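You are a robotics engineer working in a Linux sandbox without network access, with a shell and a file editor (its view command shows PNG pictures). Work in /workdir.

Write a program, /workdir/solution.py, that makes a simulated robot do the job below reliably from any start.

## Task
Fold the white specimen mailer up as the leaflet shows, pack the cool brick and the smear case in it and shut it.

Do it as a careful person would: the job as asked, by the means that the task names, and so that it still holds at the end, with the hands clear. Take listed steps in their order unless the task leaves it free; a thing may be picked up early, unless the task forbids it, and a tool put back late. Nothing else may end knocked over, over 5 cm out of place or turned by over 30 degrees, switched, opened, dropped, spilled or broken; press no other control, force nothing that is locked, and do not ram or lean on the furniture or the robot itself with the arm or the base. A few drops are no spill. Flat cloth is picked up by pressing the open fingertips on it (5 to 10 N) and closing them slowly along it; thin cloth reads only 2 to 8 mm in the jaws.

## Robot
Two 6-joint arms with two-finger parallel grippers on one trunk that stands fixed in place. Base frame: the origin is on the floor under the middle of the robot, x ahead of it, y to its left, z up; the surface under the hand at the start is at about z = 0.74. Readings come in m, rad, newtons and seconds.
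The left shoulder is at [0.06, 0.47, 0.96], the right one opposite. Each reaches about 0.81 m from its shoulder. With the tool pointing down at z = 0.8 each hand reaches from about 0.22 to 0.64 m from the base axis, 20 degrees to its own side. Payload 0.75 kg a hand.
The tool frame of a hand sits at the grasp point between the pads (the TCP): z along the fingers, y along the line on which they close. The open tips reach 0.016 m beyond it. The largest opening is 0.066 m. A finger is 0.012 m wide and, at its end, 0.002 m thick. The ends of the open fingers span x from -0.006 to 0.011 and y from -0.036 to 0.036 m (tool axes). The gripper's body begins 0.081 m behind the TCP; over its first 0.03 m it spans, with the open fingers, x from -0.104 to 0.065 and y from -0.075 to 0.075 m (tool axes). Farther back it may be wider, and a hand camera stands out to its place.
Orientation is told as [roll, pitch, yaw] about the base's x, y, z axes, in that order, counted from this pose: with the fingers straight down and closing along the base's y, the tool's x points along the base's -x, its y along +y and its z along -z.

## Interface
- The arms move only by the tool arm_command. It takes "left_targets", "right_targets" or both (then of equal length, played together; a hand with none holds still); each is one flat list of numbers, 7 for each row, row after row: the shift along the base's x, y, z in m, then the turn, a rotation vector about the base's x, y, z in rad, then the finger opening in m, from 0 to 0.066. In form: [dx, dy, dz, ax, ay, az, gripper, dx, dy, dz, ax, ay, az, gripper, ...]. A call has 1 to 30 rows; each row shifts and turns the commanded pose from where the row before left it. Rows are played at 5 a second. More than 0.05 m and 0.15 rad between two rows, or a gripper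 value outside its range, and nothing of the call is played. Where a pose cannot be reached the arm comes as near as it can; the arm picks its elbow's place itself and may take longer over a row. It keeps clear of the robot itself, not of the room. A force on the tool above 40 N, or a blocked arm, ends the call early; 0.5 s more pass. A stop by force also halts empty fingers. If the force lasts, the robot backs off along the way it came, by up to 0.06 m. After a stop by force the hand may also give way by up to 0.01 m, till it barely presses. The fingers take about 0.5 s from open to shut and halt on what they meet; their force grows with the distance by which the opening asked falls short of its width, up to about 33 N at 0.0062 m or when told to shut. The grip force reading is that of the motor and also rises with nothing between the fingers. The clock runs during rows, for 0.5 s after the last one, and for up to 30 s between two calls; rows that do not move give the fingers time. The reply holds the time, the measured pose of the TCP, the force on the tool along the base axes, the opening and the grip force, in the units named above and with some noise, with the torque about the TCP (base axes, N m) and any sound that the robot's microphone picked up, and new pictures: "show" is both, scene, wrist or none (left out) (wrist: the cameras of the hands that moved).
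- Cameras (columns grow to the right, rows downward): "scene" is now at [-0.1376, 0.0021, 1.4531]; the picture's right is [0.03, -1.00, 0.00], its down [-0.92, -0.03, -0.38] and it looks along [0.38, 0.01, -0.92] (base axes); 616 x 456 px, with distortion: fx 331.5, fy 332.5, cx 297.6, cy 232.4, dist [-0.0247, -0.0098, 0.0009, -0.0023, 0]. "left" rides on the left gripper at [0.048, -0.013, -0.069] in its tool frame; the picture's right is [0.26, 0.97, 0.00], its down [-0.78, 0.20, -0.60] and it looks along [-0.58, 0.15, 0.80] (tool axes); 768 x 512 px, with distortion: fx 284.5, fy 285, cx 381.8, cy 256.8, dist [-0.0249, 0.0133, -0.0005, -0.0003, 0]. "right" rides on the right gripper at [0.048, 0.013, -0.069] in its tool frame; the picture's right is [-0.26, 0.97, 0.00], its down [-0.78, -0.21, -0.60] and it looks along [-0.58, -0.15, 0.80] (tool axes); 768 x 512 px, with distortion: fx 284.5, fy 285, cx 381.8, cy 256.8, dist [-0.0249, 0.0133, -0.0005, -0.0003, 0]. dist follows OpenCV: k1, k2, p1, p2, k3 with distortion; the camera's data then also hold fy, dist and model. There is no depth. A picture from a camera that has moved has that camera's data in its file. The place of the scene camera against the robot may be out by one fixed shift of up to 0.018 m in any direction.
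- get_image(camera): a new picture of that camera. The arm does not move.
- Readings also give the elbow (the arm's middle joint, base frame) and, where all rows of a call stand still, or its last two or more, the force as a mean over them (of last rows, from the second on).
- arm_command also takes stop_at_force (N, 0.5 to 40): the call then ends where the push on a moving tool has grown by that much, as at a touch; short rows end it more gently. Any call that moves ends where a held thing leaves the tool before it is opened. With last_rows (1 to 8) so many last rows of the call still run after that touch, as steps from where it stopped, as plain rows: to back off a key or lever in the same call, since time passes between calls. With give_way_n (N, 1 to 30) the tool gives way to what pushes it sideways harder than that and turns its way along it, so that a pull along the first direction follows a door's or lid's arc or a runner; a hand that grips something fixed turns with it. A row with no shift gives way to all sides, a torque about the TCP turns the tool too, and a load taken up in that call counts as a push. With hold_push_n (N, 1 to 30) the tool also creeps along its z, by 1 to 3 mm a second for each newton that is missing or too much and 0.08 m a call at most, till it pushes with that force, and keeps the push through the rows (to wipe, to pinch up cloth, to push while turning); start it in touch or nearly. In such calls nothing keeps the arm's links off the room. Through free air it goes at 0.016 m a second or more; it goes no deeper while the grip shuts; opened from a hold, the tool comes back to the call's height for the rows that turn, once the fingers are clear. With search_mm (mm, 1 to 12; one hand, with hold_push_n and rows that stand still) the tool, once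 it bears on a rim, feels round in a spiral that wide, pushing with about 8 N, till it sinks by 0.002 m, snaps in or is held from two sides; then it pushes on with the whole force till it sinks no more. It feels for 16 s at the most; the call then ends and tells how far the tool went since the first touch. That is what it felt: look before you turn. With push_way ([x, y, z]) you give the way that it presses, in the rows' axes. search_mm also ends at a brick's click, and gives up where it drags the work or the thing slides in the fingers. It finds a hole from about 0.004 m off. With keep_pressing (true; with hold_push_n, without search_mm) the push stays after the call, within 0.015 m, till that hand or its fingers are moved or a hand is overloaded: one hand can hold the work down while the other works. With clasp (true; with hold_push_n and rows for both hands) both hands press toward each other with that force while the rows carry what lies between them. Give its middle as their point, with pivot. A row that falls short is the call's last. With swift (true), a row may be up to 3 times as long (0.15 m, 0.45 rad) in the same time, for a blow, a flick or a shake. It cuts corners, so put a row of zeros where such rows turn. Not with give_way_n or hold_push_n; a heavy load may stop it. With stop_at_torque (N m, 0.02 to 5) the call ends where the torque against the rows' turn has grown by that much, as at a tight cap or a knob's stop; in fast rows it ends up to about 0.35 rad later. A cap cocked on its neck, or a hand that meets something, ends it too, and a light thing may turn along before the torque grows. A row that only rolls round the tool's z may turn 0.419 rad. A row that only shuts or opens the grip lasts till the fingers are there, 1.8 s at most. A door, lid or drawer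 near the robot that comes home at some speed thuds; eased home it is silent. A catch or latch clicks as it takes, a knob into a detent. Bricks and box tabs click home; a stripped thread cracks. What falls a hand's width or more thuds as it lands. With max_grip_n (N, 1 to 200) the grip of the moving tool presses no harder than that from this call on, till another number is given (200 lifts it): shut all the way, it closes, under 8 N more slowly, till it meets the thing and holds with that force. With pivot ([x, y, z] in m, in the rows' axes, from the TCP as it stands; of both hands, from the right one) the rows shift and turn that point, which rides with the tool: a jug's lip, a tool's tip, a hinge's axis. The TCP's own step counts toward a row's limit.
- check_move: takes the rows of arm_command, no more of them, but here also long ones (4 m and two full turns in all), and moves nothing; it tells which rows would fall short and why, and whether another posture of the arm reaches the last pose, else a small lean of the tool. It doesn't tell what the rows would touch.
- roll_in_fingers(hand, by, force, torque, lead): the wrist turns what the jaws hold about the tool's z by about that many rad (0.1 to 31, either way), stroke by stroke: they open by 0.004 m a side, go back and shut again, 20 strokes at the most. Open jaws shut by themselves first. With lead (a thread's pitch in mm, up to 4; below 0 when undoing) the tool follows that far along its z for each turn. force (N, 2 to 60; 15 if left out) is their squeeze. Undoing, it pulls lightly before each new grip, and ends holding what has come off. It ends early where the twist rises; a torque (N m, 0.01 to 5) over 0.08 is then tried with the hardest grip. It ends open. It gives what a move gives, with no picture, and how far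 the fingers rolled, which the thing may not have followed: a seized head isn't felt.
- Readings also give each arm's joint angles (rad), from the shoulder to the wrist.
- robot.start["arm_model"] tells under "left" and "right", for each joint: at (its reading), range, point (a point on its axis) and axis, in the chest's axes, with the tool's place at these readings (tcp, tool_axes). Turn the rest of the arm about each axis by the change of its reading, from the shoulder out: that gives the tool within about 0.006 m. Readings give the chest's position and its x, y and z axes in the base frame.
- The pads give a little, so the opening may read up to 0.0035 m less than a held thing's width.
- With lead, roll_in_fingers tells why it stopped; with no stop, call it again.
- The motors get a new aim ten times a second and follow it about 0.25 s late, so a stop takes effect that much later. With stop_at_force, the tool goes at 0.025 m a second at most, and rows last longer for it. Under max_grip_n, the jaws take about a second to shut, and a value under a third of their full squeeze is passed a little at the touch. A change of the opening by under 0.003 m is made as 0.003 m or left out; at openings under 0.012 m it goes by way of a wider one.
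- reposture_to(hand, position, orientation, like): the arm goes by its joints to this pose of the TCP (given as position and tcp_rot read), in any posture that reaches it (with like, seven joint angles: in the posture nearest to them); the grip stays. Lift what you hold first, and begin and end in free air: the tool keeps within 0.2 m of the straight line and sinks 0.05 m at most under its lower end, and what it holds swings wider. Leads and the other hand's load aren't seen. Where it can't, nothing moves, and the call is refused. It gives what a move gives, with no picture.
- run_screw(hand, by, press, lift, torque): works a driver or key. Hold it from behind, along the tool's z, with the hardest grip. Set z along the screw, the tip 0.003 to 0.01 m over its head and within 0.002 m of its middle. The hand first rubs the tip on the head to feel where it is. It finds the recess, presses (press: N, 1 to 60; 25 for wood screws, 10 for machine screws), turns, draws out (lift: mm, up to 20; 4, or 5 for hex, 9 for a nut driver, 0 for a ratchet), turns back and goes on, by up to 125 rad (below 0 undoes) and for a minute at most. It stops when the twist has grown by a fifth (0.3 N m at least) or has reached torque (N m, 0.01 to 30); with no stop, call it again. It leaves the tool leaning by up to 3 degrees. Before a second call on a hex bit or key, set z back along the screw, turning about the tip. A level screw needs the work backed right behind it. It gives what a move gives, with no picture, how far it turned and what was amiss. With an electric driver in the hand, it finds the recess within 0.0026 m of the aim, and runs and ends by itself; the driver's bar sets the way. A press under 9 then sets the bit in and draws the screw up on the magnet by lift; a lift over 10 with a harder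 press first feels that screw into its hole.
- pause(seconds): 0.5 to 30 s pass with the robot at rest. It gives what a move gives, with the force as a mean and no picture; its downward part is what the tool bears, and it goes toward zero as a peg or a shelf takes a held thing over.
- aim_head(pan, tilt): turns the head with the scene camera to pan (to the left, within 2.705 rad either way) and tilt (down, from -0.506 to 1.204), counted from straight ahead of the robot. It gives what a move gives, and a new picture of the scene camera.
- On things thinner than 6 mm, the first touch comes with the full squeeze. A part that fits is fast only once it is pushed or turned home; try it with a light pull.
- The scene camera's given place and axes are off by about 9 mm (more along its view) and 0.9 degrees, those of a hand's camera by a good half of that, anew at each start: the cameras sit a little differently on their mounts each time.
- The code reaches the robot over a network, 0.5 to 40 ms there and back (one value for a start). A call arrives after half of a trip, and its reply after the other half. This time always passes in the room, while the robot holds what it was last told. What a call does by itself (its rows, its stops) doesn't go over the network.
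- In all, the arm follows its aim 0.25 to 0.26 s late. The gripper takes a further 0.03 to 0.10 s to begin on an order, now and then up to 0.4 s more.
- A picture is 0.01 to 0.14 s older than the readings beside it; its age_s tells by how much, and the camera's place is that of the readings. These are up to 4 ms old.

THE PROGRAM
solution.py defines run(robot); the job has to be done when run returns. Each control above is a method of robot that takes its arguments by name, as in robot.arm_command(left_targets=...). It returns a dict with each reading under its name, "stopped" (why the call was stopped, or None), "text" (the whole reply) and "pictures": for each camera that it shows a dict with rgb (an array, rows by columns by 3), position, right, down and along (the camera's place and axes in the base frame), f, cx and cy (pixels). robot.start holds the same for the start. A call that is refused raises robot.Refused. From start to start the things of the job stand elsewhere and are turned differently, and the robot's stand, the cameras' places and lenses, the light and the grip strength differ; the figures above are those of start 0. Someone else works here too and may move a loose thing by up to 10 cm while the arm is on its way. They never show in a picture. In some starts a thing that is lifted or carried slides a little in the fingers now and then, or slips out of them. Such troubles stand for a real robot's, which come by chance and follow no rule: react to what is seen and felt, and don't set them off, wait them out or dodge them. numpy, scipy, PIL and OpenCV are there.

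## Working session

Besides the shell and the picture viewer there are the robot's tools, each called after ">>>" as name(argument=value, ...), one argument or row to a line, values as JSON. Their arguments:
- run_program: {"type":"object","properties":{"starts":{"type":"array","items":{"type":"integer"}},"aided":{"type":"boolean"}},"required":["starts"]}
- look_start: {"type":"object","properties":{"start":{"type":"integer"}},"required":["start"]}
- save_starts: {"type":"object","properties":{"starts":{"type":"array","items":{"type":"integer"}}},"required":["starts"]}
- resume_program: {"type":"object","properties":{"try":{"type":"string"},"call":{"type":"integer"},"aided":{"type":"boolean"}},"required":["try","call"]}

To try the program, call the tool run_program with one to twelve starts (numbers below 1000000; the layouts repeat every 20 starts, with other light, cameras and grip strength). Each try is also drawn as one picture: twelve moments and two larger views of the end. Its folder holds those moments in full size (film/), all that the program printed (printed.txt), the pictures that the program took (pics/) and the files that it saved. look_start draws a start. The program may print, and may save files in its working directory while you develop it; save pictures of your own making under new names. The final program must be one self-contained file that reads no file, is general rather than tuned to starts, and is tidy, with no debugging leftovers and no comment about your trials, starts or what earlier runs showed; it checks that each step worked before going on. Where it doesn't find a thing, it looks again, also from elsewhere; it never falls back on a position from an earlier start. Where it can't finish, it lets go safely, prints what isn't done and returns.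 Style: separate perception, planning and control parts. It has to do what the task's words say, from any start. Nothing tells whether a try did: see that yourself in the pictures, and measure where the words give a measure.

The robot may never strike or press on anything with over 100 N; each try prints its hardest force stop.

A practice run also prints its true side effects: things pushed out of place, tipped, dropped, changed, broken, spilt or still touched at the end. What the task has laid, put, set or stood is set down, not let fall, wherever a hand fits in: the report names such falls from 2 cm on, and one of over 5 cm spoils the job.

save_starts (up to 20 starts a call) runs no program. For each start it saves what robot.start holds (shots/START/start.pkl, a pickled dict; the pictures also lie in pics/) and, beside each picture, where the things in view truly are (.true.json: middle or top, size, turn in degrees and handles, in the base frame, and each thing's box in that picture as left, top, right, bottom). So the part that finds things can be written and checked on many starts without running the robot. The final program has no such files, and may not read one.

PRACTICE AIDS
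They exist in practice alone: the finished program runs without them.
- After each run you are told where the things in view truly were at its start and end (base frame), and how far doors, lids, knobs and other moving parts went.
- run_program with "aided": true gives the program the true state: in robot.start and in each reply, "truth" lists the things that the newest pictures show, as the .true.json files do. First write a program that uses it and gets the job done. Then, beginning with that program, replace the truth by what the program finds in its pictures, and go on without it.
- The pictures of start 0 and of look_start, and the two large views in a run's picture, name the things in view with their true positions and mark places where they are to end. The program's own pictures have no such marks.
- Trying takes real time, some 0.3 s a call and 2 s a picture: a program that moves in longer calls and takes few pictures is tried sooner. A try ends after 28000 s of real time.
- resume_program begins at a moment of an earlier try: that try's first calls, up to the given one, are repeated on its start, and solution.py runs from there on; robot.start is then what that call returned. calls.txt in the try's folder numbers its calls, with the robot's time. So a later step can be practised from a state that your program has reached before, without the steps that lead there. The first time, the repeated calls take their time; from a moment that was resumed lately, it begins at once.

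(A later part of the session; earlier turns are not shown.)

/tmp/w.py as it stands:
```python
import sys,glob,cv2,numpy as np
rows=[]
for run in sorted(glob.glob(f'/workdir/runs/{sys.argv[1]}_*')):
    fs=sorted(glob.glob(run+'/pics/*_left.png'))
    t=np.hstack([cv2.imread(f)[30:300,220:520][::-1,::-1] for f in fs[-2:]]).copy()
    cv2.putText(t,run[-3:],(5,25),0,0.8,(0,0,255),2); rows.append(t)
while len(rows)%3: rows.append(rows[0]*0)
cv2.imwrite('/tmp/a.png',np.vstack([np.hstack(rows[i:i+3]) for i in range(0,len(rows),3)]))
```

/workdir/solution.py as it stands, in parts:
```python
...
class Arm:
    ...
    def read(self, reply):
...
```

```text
truly, at the end (base frame, m): white specimen mailer middle [0.392, -0.001, 0.741], turned -92.0 degrees; white specimen mailer inside top [0.396, -0.001, 0.743], turned -92.0 degrees; white specimen mailer right wall top middle [0.389, -0.096, 0.799], turned to 90.8 degrees (shut 90.0, open 0.0); white specimen mailer left wall top middle [0.395, 0.094, 0.799], turned to 91.5 degrees (shut 90.0, open 0.0); white specimen mailer right outer wall middle [0.389, -0.1, 0.771], turned to 89.5 degrees (shut 90.0, open 0.0); white specimen mailer left front ear middle [0.363, 0.095, 0.77], turned to 89.5 degrees (shut 90.0, open 0.0); white specimen mailer left outer wall middle [0.395, 0.097, 0.771], turned to 89.5 degrees (shut 90.0, open 0.0); white specimen mailer right inner wall middle [0.389, -0.092, 0.771], turned to 88.5 degrees (shut 90.0, open 0.0); white specimen mailer right lid wing middle [0.39, -0.087, 0.776], turned to 92.5 degrees (shut 90.0, open 0.0); white specimen mailer left inner wall middle [0.395, 0.09, 0.771], turned to 87.8 degrees (shut 90.0, open 0.0); white specimen mailer left lid wing middle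 [0.395, 0.085, 0.776], turned to 92.0 degrees (shut 90.0, open 0.0)
truly, parts that move: white specimen mailer right inner wall turns from 90 (shut) to 0 (open) degrees: 0 at the start, -0.1 to 109.4 on the way, 88.5 at the end; white specimen mailer right wall top turns from 90 (shut) to 0 (open) degrees: 0 at the start, 0 to 100.4 on the way, 90.8 at the end; white specimen mailer right outer wall turns from 90 (shut) to 0 (open) degrees: -0 at the start, -0 to 90.5 on the way, 89.5 at the end; white specimen mailer right front ear turns from 90 (shut) to 0 (open) degrees: -0 at the start, -28.1 to 154.3 on the way, 89.6 at the end; white specimen mailer right back ear turns from 90 (shut) to 0 (open) degrees: 0 at the start, -70.6 to 153.5 on the way, 89.5 at the end; white specimen mailer left back ear turns from 90 (shut) to 0 (open) degrees: 0 at the start, -70.6 to 152.3 on the way, 89.5 at the end; white specimen mailer left lid wing turns from 90 (shut) to 0 (open) degrees: 0 at the start, 0 to 156.7 on the way, 92 at the end; white specimen mailer left outer wall turns from 90 (shut) to 0 (open) degrees: -0 at the start, -2.2 to 90.5 on the way, 89.5 at the end
The mailer is folded, packed and shut.

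start 818: the program ran to its end; ended at 1449 s after 610 calls; force stops 0; side effects: none; picture: runs/148_start818/film.png
truly, at the start (base frame, m): white specimen mailer middle [0.352, 0.012, 0.741], turned -95.0 degrees; cool brick middle [0.354, 0.312, 0.748], turned -92.0 degrees; white specimen mailer inside top [0.356, 0.012, 0.743], turned -95.0 degrees; smear case middle [0.352, -0.381, 0.748], turned -63.0 degrees; white specimen mailer right inner wall middle [0.335, -0.179, 0.741], turned to 0.0 degrees (shut 90.0, open 0.0); white specimen mailer right wall top middle [0.338, -0.147, 0.741], turned to 0.0 degrees (shut 90.0, open 0.0); white specimen mailer left outer wall middle [0.364, 0.139, 0.741], turned to -0.0 degrees (shut 90.0, open 0.0); white specimen mailer left wall top middle [0.367, 0.172, 0.741], turned to 0.0 degrees (shut 90.0, open 0.0); white specimen mailer left front ear middle [0.279, 0.139, 0.741], turned to -0.0 degrees (shut 90.0, open 0.0); white specimen mailer right outer wall middle [0.341, -0.115, 0.741], turned to -0.0 degrees (shut 90.0, open 0.0); white specimen mailer left inner wall middle [0.37, 0.203, 0.741], turned to 0.0 degrees (shut 90.0, open 0.0); white specimen mailer right back ear middle [0.426, -0.114, 0.741], turned to 0.0 degrees (shut 90.0, open 0.0); white specimen mailer left back ear middle [0.447, 0.124, 0.741], turned to 0.0 degrees (shut 90.0, open 0.0); white specimen mailer right front ear middle [0.258, -0.099, 0.741], turned to -0.0 degrees (shut 90.0, open 0.0); white specimen mailer front wall middle [0.268, 0.02, 0.741], turned to 0.0 degrees (shut 90.0, open 0.0); white specimen mailer right lid wing middle [0.512, -0.111, 0.741], turned to 0.0 degrees (shut 90.0,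 open 0.0)
truly, at the end (base frame, m): white specimen mailer middle [0.399, -0.005, 0.741], turned -90.0 degrees; white specimen mailer right wall top middle [0.399, -0.1, 0.799], turned to 92.1 degrees (shut 90.0, open 0.0); white specimen mailer left wall top middle [0.398, 0.09, 0.799], turned to 91.9 degrees (shut 90.0, open 0.0); white specimen mailer right outer wall middle [0.399, -0.104, 0.771], turned to 89.5 degrees (shut 90.0, open 0.0); white specimen mailer left front ear middle [0.366, 0.09, 0.77], turned to 89.5 degrees (shut 90.0, open 0.0); white specimen mailer left outer wall middle [0.398, 0.093, 0.771], turned to 89.5 degrees (shut 90.0, open 0.0); white specimen mailer right inner wall middle [0.399, -0.097, 0.771], turned to 87.2 degrees (shut 90.0, open 0.0); white specimen mailer right lid wing middle [0.399, -0.091, 0.776], turned to 93.2 degrees (shut 90.0, open 0.0); white specimen mailer left inner wall middle [0.398, 0.086, 0.771], turned to 87.4 degrees (shut 90.0, open 0.0); white specimen mailer left lid wing middle [0.399, 0.081, 0.776], turned to 92.6 degrees (shut 90.0, open 0.0)
truly, parts that move: white specimen mailer right inner wall turns from 90 (shut) to 0 (open) degrees: 0 at the start, 0 to 110.6 on the way, 87.2 at the end; white specimen mailer right wall top turns from 90 (shut) to 0 (open) degrees: 0 at the start, 0 to 100.2 on the way, 92.1 at the end; white specimen mailer left outer wall turns from 90 (shut) to 0 (open) degrees: -0 at the start, -4 to 90.4 on the way, 89.5 at the end; white specimen mailer left wall top turns from 90 (shut) to 0 (open) degrees: 0 at the start, -0.4 to 99.9 on the way, 91.9 at the end; white specimen mailer left front ear turns from 90 (shut) to 0 (open) degrees: -0 at the start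, -27.8 to 151.7 on the way, 89.5 at the end; white specimen mailer right outer wall turns from 90 (shut) to 0 (open) degrees: -0 at the start, -0 to 90.5 on the way, 89.5 at the end; white specimen mailer left inner wall turns from 90 (shut) to 0 (open) degrees: 0 at the start, 0 to 108.7 on the way, 87.4 at the end; white specimen mailer right back ear turns from 90 (shut) to 0 (open) degrees: 0 at the start, -45.7 to 152.4 on the way, 89.5 at the end
The mailer is folded, packed and shut.

start 819: the program ran to its end; ended at 1508 s after 638 calls; force stops 0; side effects: none; picture: runs/148_start819/film.png
truly, at the start (base frame, m): white specimen mailer middle [0.337, 0.028, 0.741], turned -74.0 degrees; cool brick middle [0.399, 0.341, 0.748], turned -61.0 degrees; white specimen mailer inside top [0.341, 0.03, 0.743], turned -74.0 degrees; smear case middle [0.315, -0.299, 0.748], turned -8.0 degrees; white specimen mailer right outer wall middle [0.373, -0.094, 0.741], turned to -0.0 degrees (shut 90.0, open 0.0); white specimen mailer right front ear middle [0.29, -0.11, 0.741], turned to -0.0 degrees (shut 90.0, open 0.0); white specimen mailer right wall top middle [0.382, -0.125, 0.741], turned to 0.0 degrees (shut 90.0, open 0.0); white specimen mailer right inner wall middle [0.391, -0.156, 0.741], turned to 0.0 degrees (shut 90.0, open 0.0); white specimen mailer left outer wall middle [0.301, 0.151, 0.741], turned to -0.0 degrees (shut 90.0, open 0.0); white specimen mailer right back ear middle [0.451, -0.063, 0.741], turned to 0.0 degrees (shut 90.0, open 0.0); white specimen mailer left wall top middle [0.292, 0.182, 0.741], turned to 0.0 degrees (shut 90.0, open 0.0); white specimen mailer left back ear middle [0.384,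 0.167, 0.741], turned to 0.0 degrees (shut 90.0, open 0.0); white specimen mailer front wall middle [0.255, 0.005, 0.741], turned to 0.0 degrees (shut 90.0, open 0.0); white specimen mailer left inner wall middle [0.283, 0.212, 0.741], turned to 0.0 degrees (shut 90.0, open 0.0); white specimen mailer left front ear middle [0.223, 0.12, 0.741], turned to -0.0 degrees (shut 90.0, open 0.0); white specimen mailer back wall middle [0.419, 0.052, 0.741], turned to -0.0 degrees (shut 90.0, open 0.0)
truly, at the end (base frame, m): white specimen mailer middle [0.395, -0.001, 0.741], turned -90.0 degrees; white specimen mailer right wall top middle [0.394, -0.096, 0.799], turned to 91.9 degrees (shut 90.0, open 0.0); white specimen mailer left wall top middle [0.395, 0.094, 0.799], turned to 92.4 degrees (shut 90.0, open 0.0); white specimen mailer left front ear middle [0.363, 0.094, 0.77], turned to 89.5 degrees (shut 90.0, open 0.0); white specimen mailer right outer wall middle [0.394, -0.099, 0.771], turned to 89.5 degrees (shut 90.0, open 0.0); white specimen mailer left outer wall middle [0.395, 0.098, 0.771], turned to 89.5 degrees (shut 90.0, open 0.0); white specimen mailer right inner wall middle [0.394, -0.092, 0.771], turned to 87.4 degrees (shut 90.0, open 0.0); white specimen mailer left inner wall middle [0.395, 0.091, 0.771], turned to 86.9 degrees (shut 90.0, open 0.0); white specimen mailer right lid wing middle [0.395, -0.088, 0.776], turned to 90.5 degrees (shut 90.0, open 0.0); white specimen mailer left lid wing middle [0.395, 0.085, 0.776], turned to 92.4 degrees (shut 90.0, open 0.0)
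truly, parts that move: white specimen mailer right outer wall turns from 90 (shut) to 0 (open) degrees: -0 at the start, -0 to 90.5 on the way, 89.5 at the end; white specimen mailer right front ear turns from 90 (shut) to 0 (open) degrees: -0 at the start, -27.1 to 153.3 on the way, 89.5 at the end; white specimen mailer right wall top turns from 90 (shut) to 0 (open) degrees: 0 at the start, 0 to 98.5 on the way, 91.9 at the end; white specimen mailer right inner wall turns from 90 (shut) to 0 (open) degrees: 0 at the start, -0.1 to 108.9 on the way, 87.4 at the end; white specimen mailer left outer wall turns from 90 (shut) to 0 (open) degrees: -0 at the start, -3.4 to 90.5 on the way, 89.5 at the end; white specimen mailer right back ear turns from 90 (shut) to 0 (open) degrees: 0 at the start, -51.4 to 152.4 on the way, 89.5 at the end; white specimen mailer left wall top turns from 90 (shut) to 0 (open) degrees: 0 at the start, -0.4 to 99.4 on the way, 92.4 at the end; white specimen mailer left back ear turns from 90 (shut) to 0 (open) degrees: 0 at the start, -51.4 to 154.3 on the way, 89.5 at the end
The mailer is folded, packed and shut.

start 820: the program ran to its end; ended at 1453 s after 610 calls; force stops 0; side effects: none; picture: runs/148_start820/film.png
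truly, at the start (base frame, m): white specimen mailer middle [0.3, -0.054, 0.741], turned -112.0 degrees; cool brick middle [0.323, 0.256, 0.748], turned 3.0 degrees; white specimen mailer inside top [0.304, -0.055, 0.743], turned -112.0 degrees; smear case middle [0.269, -0.364, 0.748], turned 124.0 degrees; white specimen mailer right lid wing middle [0.419, -0.217, 0.741], turned to 0.0 degrees (shut 90.0, open 0.0); white specimen mailer right back ear middle [0.334, -0.196, 0.741], turned to 0.0 degrees (shut 90.0, open 0.0); white specimen mailer left outer wall middle [0.347, 0.065, 0.741], turned to -0.0 degrees (shut 90.0, open 0.0); white specimen mailer left wall top middle [0.359, 0.095, 0.741], turned to 0.0 degrees (shut 90.0, open 0.0); white specimen mailer left inner wall middle [0.371, 0.125, 0.741], turned to 0.0 degrees (shut 90.0, open 0.0); white specimen mailer right wall top middle [0.241, -0.202, 0.741], turned to 0.0 degrees (shut 90.0, open 0.0); white specimen mailer left front ear middle [0.266, 0.089, 0.741], turned to -0.0 degrees (shut 90.0, open 0.0); white specimen mailer right inner wall middle [0.229, -0.232, 0.741], turned to 0.0 degrees (shut 90.0, open 0.0); white specimen mailer right outer wall middle [0.253, -0.172, 0.741], turned to -0.0 degrees (shut 90.0, open 0.0); white specimen mailer lid middle [0.458, -0.116, 0.741], turned to -0.0 degrees (shut 90.0, open 0.0); white specimen mailer left back ear middle [0.423, 0.027, 0.741], turned to 0.0 degrees (shut 90.0, open 0.0); white specimen mailer back wall middle [0.38, -0.085, 0.741], turned to -0.0 degrees (shut 90.0, open 0.0)
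truly, at the end (base frame, m): white specimen mailer middle [0.392, -0.012, 0.741], turned -92.0 degrees; white specimen mailer right wall top middle [0.389, -0.108, 0.799], turned to 91.6 degrees (shut 90.0, open 0.0); white specimen mailer left wall top middle [0.395, 0.083, 0.799], turned to 91.4 degrees (shut 90.0, open 0.0); white specimen mailer right outer wall middle [0.389, -0.111, 0.771], turned to 89.5 degrees (shut 90.0, open 0.0); white specimen mailer right inner wall middle [0.389, -0.104, 0.771], turned to 87.7 degrees (shut 90.0, open 0.0); white specimen mailer left front ear middle [0.363, 0.084, 0.77], turned to 89.5 degrees (shut 90.0, open 0.0); white specimen mailer left outer wall middle [0.395, 0.086, 0.771], turned to 89.5 degrees (shut 90.0, open 0.0); white specimen mailer left inner wall middle [0.395, 0.079, 0.771], turned to 87.9 degrees (shut 90.0, open 0.0); white specimen mailer left lid wing middle [0.395, 0.074, 0.776], turned to 92.0 degrees (shut 90.0, open 0.0)
truly, parts that move: white specimen mailer right lid wing turns from 90 (shut) to 0 (open) degrees: 0 at the start, -5.1 to 157 on the way, 92.4 at the end; white specimen mailer right back ear turns from 90 (shut) to 0 (open) degrees: 0 at the start, -56.4 to 153.4 on the way, 89.5 at the end; white specimen mailer left outer wall turns from 90 (shut) to 0 (open) degrees: -0 at the start, -4.4 to 90.5 on the way, 89.5 at the end; white specimen mailer left wall top turns from 90 (shut) to 0 (open) degrees: 0 at the start, -0.4 to 100.3 on the way, 91.4 at the end; white specimen mailer left inner wall turns from 90 (shut) to 0 (open) degrees: 0 at the start, 0 to 106.7 on the way, 87.9 at the end; white specimen mailer right wall top turns from 90 (shut) to 0 (open) degrees: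 0 at the start, 0 to 98.3 on the way, 91.6 at the end; white specimen mailer left front ear turns from 90 (shut) to 0 (open) degrees: -0 at the start, -27.8 to 152.9 on the way, 89.5 at the end; white specimen mailer right inner wall turns from 90 (shut) to 0 (open) degrees: 0 at the start, 0 to 110.1 on the way, 87.7 at the end
The mailer is folded, packed and shut.

start 821: the program ran to its end; ended at 1496 s after 632 calls; force stops 0; side effects: none; picture: runs/148_start821/film.png
truly, at the start (base frame, m): white specimen mailer middle [0.3, 0.05, 0.741], turned -122.0 degrees; cool brick middle [0.315, 0.365, 0.748], turned -10.0 degrees; white specimen mailer inside top [0.304, 0.048, 0.743], turned -122.0 degrees; smear case middle [0.269, -0.205, 0.748], turned 66.0 degrees; white specimen mailer right back ear middle [0.307, -0.096, 0.741], turned to 0.0 degrees (shut 90.0, open 0.0); white specimen mailer right lid wing middle [0.386, -0.133, 0.741], turned to 0.0 degrees (shut 90.0, open 0.0); white specimen mailer back wall middle [0.373, 0.004, 0.741], turned to -0.0 degrees (shut 90.0, open 0.0); white specimen mailer lid middle [0.443, -0.041, 0.741], turned to -0.0 degrees (shut 90.0, open 0.0); white specimen mailer right outer wall middle [0.232, -0.058, 0.741], turned to -0.0 degrees (shut 90.0, open 0.0); white specimen mailer left inner wall middle [0.403, 0.212, 0.741], turned to 0.0 degrees (shut 90.0, open 0.0); white specimen mailer right wall top middle [0.215, -0.085, 0.741], turned to 0.0 degrees (shut 90.0, open 0.0); white specimen mailer left front ear middle [0.293, 0.196, 0.741], turned to -0.0 degrees (shut 90.0, open 0.0); white specimen mailer left wall top middle [0.386, 0.185, 0.741], turned to 0.0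 degrees (shut 90.0, open 0.0); white specimen mailer right inner wall middle [0.198, -0.112, 0.741], turned to 0.0 degrees (shut 90.0, open 0.0); white specimen mailer left outer wall middle [0.369, 0.158, 0.741], turned to -0.0 degrees (shut 90.0, open 0.0); white specimen mailer tuck flap middle [0.511, -0.084, 0.741], turned to -0.0 degrees (shut 90.0, open 0.0)
truly, at the end (base frame, m): white specimen mailer middle [0.391, 0.007, 0.741], turned -90.0 degrees; white specimen mailer left wall top middle [0.391, 0.102, 0.799], turned to 92.9 degrees (shut 90.0, open 0.0); white specimen mailer right wall top middle [0.39, -0.089, 0.799], turned to 91.1 degrees (shut 90.0, open 0.0); white specimen mailer left front ear middle [0.359, 0.102, 0.77], turned to 89.5 degrees (shut 90.0, open 0.0); white specimen mailer left outer wall middle [0.391, 0.105, 0.771], turned to 89.5 degrees (shut 90.0, open 0.0); white specimen mailer left inner wall middle [0.391, 0.098, 0.771], turned to 86.4 degrees (shut 90.0, open 0.0); white specimen mailer right outer wall middle [0.39, -0.092, 0.771], turned to 89.5 degrees (shut 90.0, open 0.0); white specimen mailer left lid wing middle [0.391, 0.092, 0.776], turned to 94.1 degrees (shut 90.0, open 0.0); white specimen mailer right inner wall middle [0.39, -0.085, 0.771], turned to 88.2 degrees (shut 90.0, open 0.0); white specimen mailer right lid wing middle [0.39, -0.08, 0.776], turned to 92.3 degrees (shut 90.0, open 0.0)
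truly, parts that move: white specimen mailer right back ear turns from 90 (shut) to 0 (open) degrees: 0 at the start, -64.8 to 153.6 on the way, 89.5 at the end; white specimen mailer right lid wing turns from 90 (shut) to 0 (open) degrees: 0 at the start, -5.1 to 157.2 on the way, 92.3 at the end; white specimen mailer back wall turns from 90 (shut) to 0 (open) degrees: -0 at the start, -0 to 91.3 on the way, 91.3 at the end; white specimen mailer lid turns from 90 (shut) to 0 (open) degrees: -0 at the start, -56.1 to 91.1 on the way, 91.1 at the end; white specimen mailer right outer wall turns from 90 (shut) to 0 (open) degrees: -0 at the start, -0 to 90.5 on the way, 89.5 at the end; white specimen mailer left inner wall turns from 90 (shut) to 0 (open) degrees: 0 at the start, 0 to 99.6 on the way, 86.4 at the end; white specimen mailer right wall top turns from 90 (shut) to 0 (open) degrees: 0 at the start, 0 to 100.3 on the way, 91.1 at the end; white specimen mailer left front ear turns from 90 (shut) to 0 (open) degrees: -0 at the start, -25.7 to 152.7 on the way, 89.5 at the end
The mailer is folded, packed and shut.
```

```bash
cd /workdir && python3 /tmp/w.py 148; cat runs/148_*/printed.txt runs/147_*/printed.txt | sort | uniq -c; grep -il "thud\|fell\|fall" runs/147_*/*.txt runs/148_*/*.txt
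```

```text
      1 Setback while trying to set the cool brick aside: the cool brick is not in the jaws
      1 Setback while trying to shut the lid: stopped in row 5 (left hand): the force on the tool passed its limit at 40 N (the readings are from after the stop)
     20 The mailer is folded, packed and shut.
```

View /tmp/a.png

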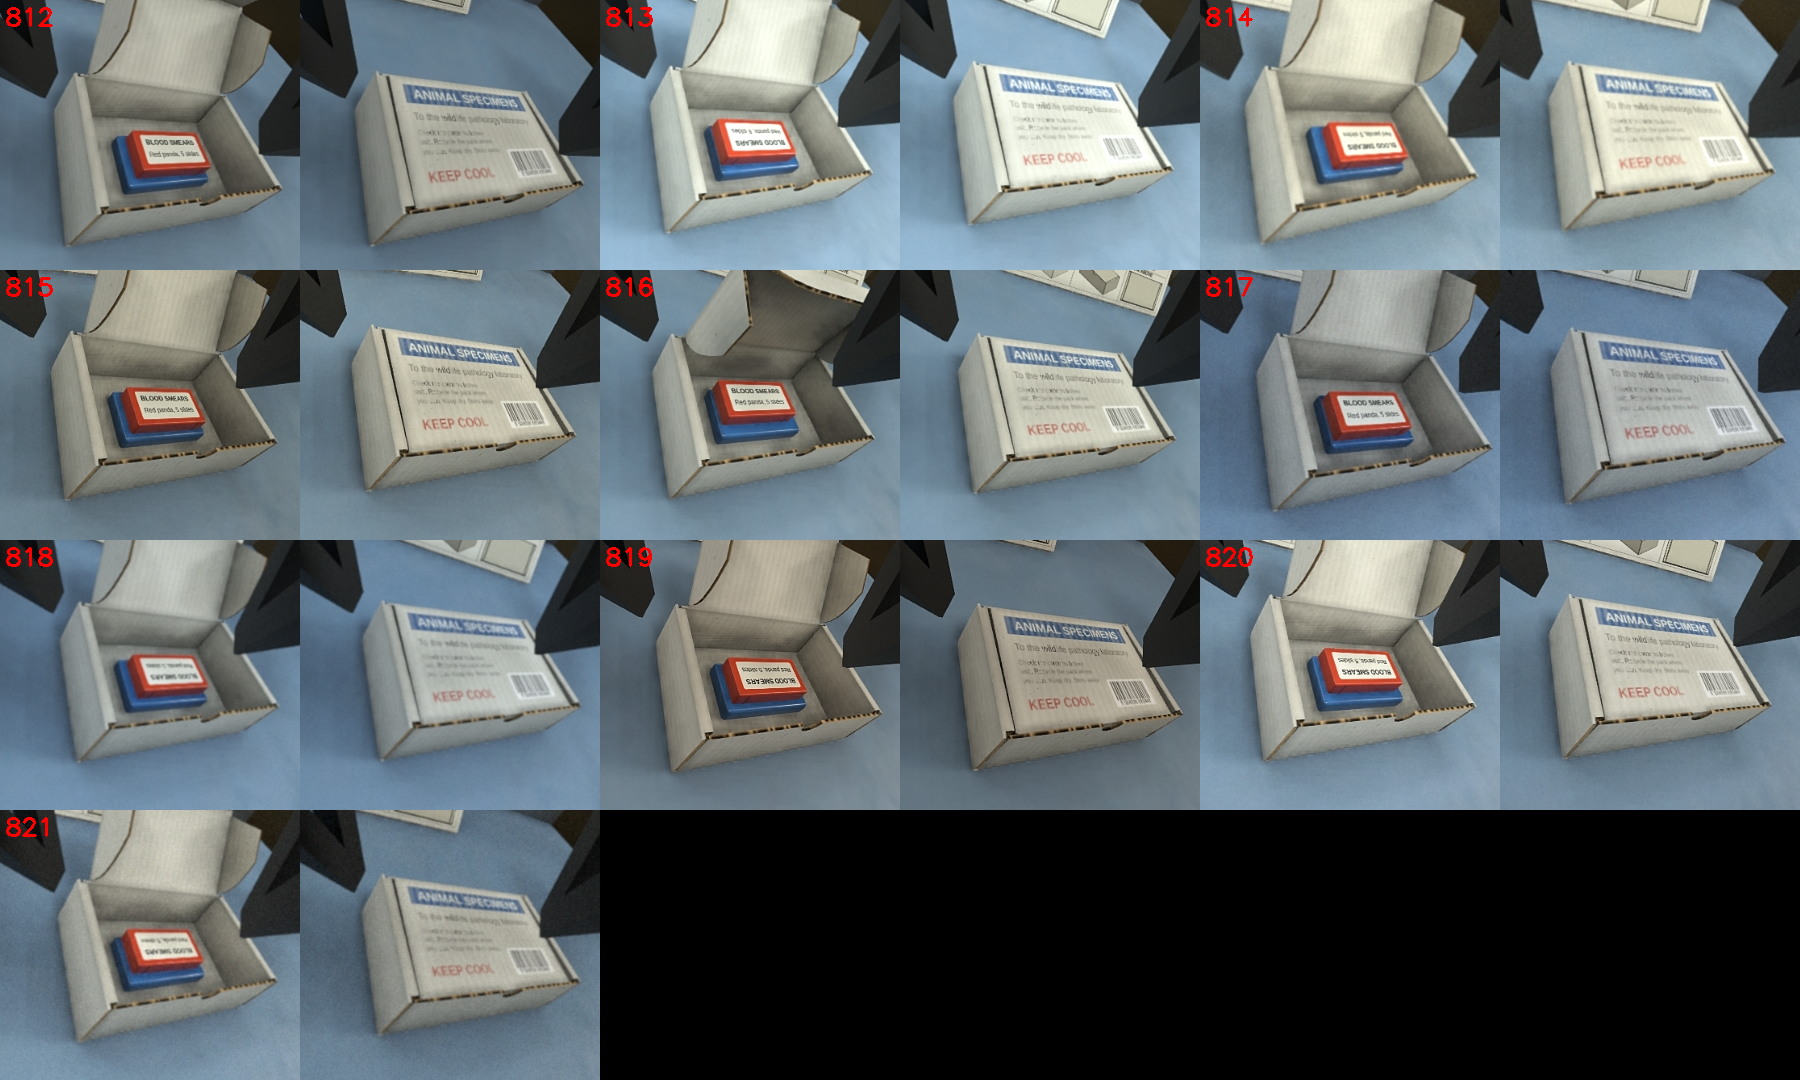

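View /workdir/runs/148_start816/film.png

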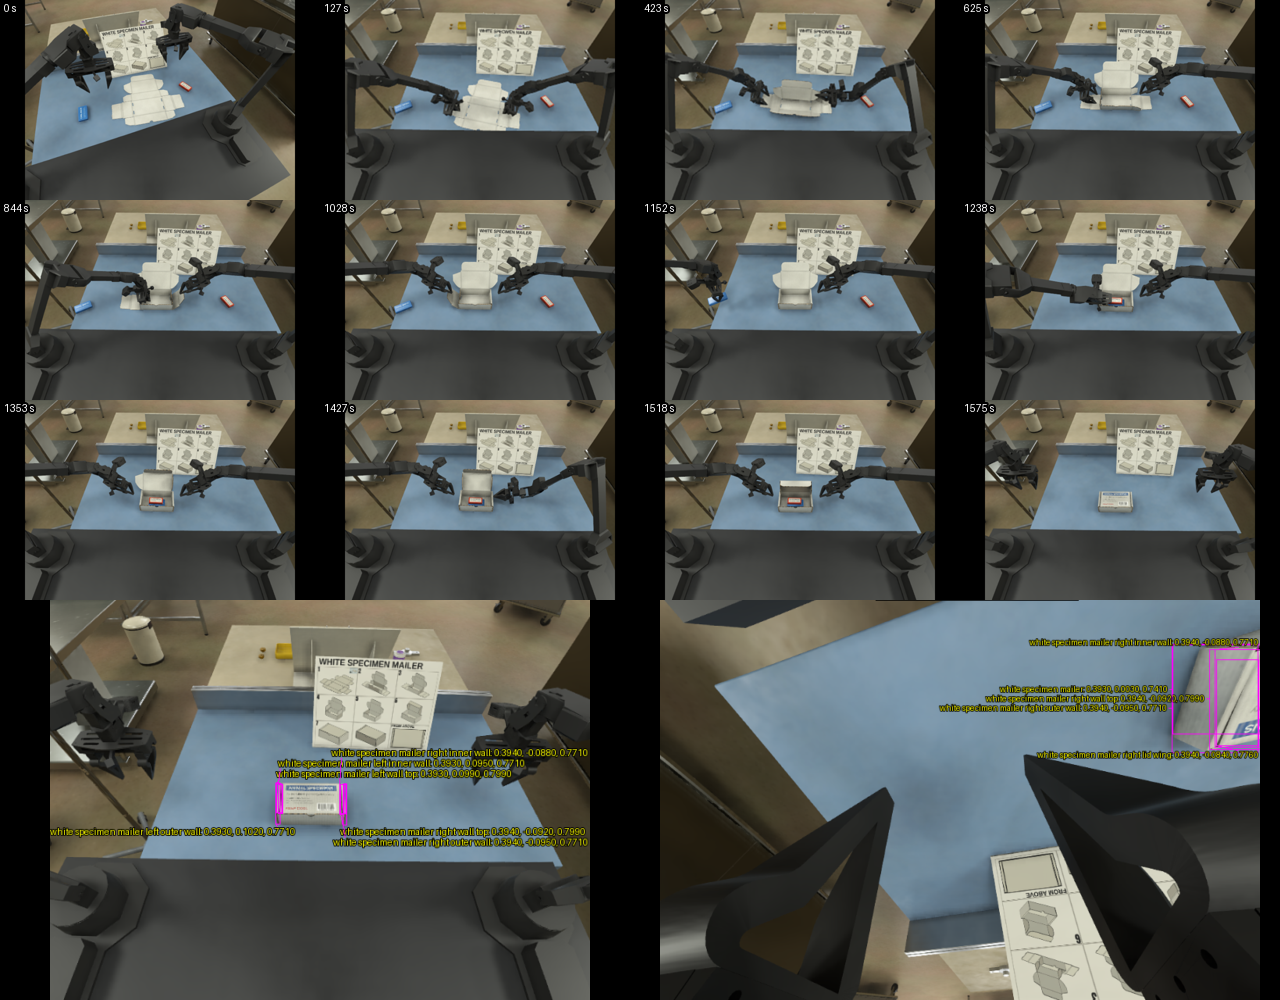

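```bash
cd /workdir && cmp solution.py snaps/solution_146.py && echo same; grep -n "^import\|^from" solution.py; grep -nE "open\(|imwrite|imread|pickle|np\.(save|load)|truth|TODO|debug|DEBUG|time\.sleep" solution.py; echo ---; grep -n "print(" solution.py; echo ---; grep -niE "\b(trial|trials|tries|starts|earlier run|practice|tuned|start [0-9])\b" solution.py; echo ---; grep -nE "^# (=|-){3}" -A1 solution.py | grep -v "====\|----" | head -30; python3 - <<'E'
import ast,re
s=open('solution.py').read(); t=ast.parse(s)
names=[n.name for n in ast.walk(t) if isinstance(n,(ast.FunctionDef,ast.ClassDef))]
names+=[x.id for n in t.body if isinstance(n,ast.Assign) for tg in n.targets for x in ast.walk(tg) if isinstance(x,ast.Name)]
print('unused:',[n for n in names if len(re.findall(r'\b'+n+r'\b',s))<2])
E
```

```text
same
2:import re
3:from contextlib import suppress
4:from functools import cached_property, lru_cache
5:from itertools import product, takewhile
7:import cv2
8:import numpy as np
9:from scipy.optimize import least_squares
10:from scipy.spatial import ConvexHull
11:from scipy.spatial.transform import Rotation
---
2421:                print(f"Setback while trying to {aim}: {setback}")
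2505:        print("The mailer is folded, packed and shut.")
2507:        print(f"Not done: could not {aim}, nor what comes after it.")
---
1791:        """Drags an item toward open table or the mailer's middle, by a fingertip that starts above `touch`."""
2413:    def achieve(self, aim, attempt, done, creases=(), tries=5):
2415:        for number in range(tries):
2425:        if not done(tries):
2440:                         lambda _: item.pose is not None and np.abs(item.points()[:, 1]).min() > FOLDING_HALF_WIDTH, tries=8)
2444:                     ("back", "lid"), tries=10)
2457:                     (*WALLS, f"{hand} outer", f"{hand} inner"), tries=16)
2463:                         WALLS, tries=8)
2475:                         WALLS, tries=6)
---
14-# Geometry: frames, the arms, the hands and the mailer
16-
--
117-
--
198-
--
244-
--
381-# Perception
383-
--
639-
--
918-
--
974-# Control
976-
--
1210-# Planning
1212-
--
1334-
--
1391-
--
1473-# Basic skills
1475-
--
1823-# The folds
unused: ['__matmul__']
```

```bash
cd /workdir && ls runs/147_start810; sed -n 1,50p runs/147_start810/calls.txt | cut -c1-200
```

```text
calls.txt
film
film.png
pics
printed.txt
solution.py
1 4.0 s arm_command
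2 6.1 s arm_command
3 7.3 s aim_head
4 8.3 s pause
5 8.3 s get_image
6 12.1 s arm_command
7 13.1 s pause
8 13.1 s get_image
9 15.9 s arm_command
10 16.9 s pause
11 16.9 s get_image
12 19.1 s arm_command
13 20.1 s pause
14 20.1 s get_image
15 24.3 s arm_command
16 25.3 s pause
17 25.3 s get_image
18 27.9 s arm_command
19 28.9 s pause
20 28.9 s get_image
21 31.1 s arm_command
22 32.1 s pause
23 32.1 s get_image
24 34.1 s arm_command
25 35.1 s pause
26 35.1 s get_image
27 41.8 s arm_command
28 43.9 s arm_command
29 47.0 s arm_command
30 48.0 s pause
31 48.0 s get_image
32 51.1 s arm_command
33 52.1 s pause
34 52.1 s get_image
35 54.5 s arm_command
36 55.5 s pause
37 55.5 s get_image
38 59.7 s arm_command
39 60.7 s pause
40 60.7 s get_image
41 63.5 s arm_command
42 64.5 s pause
43 64.5 s get_image
44 66.7 s arm_command
45 67.7 s pause
46 67.7 s get_image
47 69.7 s arm_command
48 70.7 s pause
49 70.7 s get_image
50 75.7 s arm_command
```

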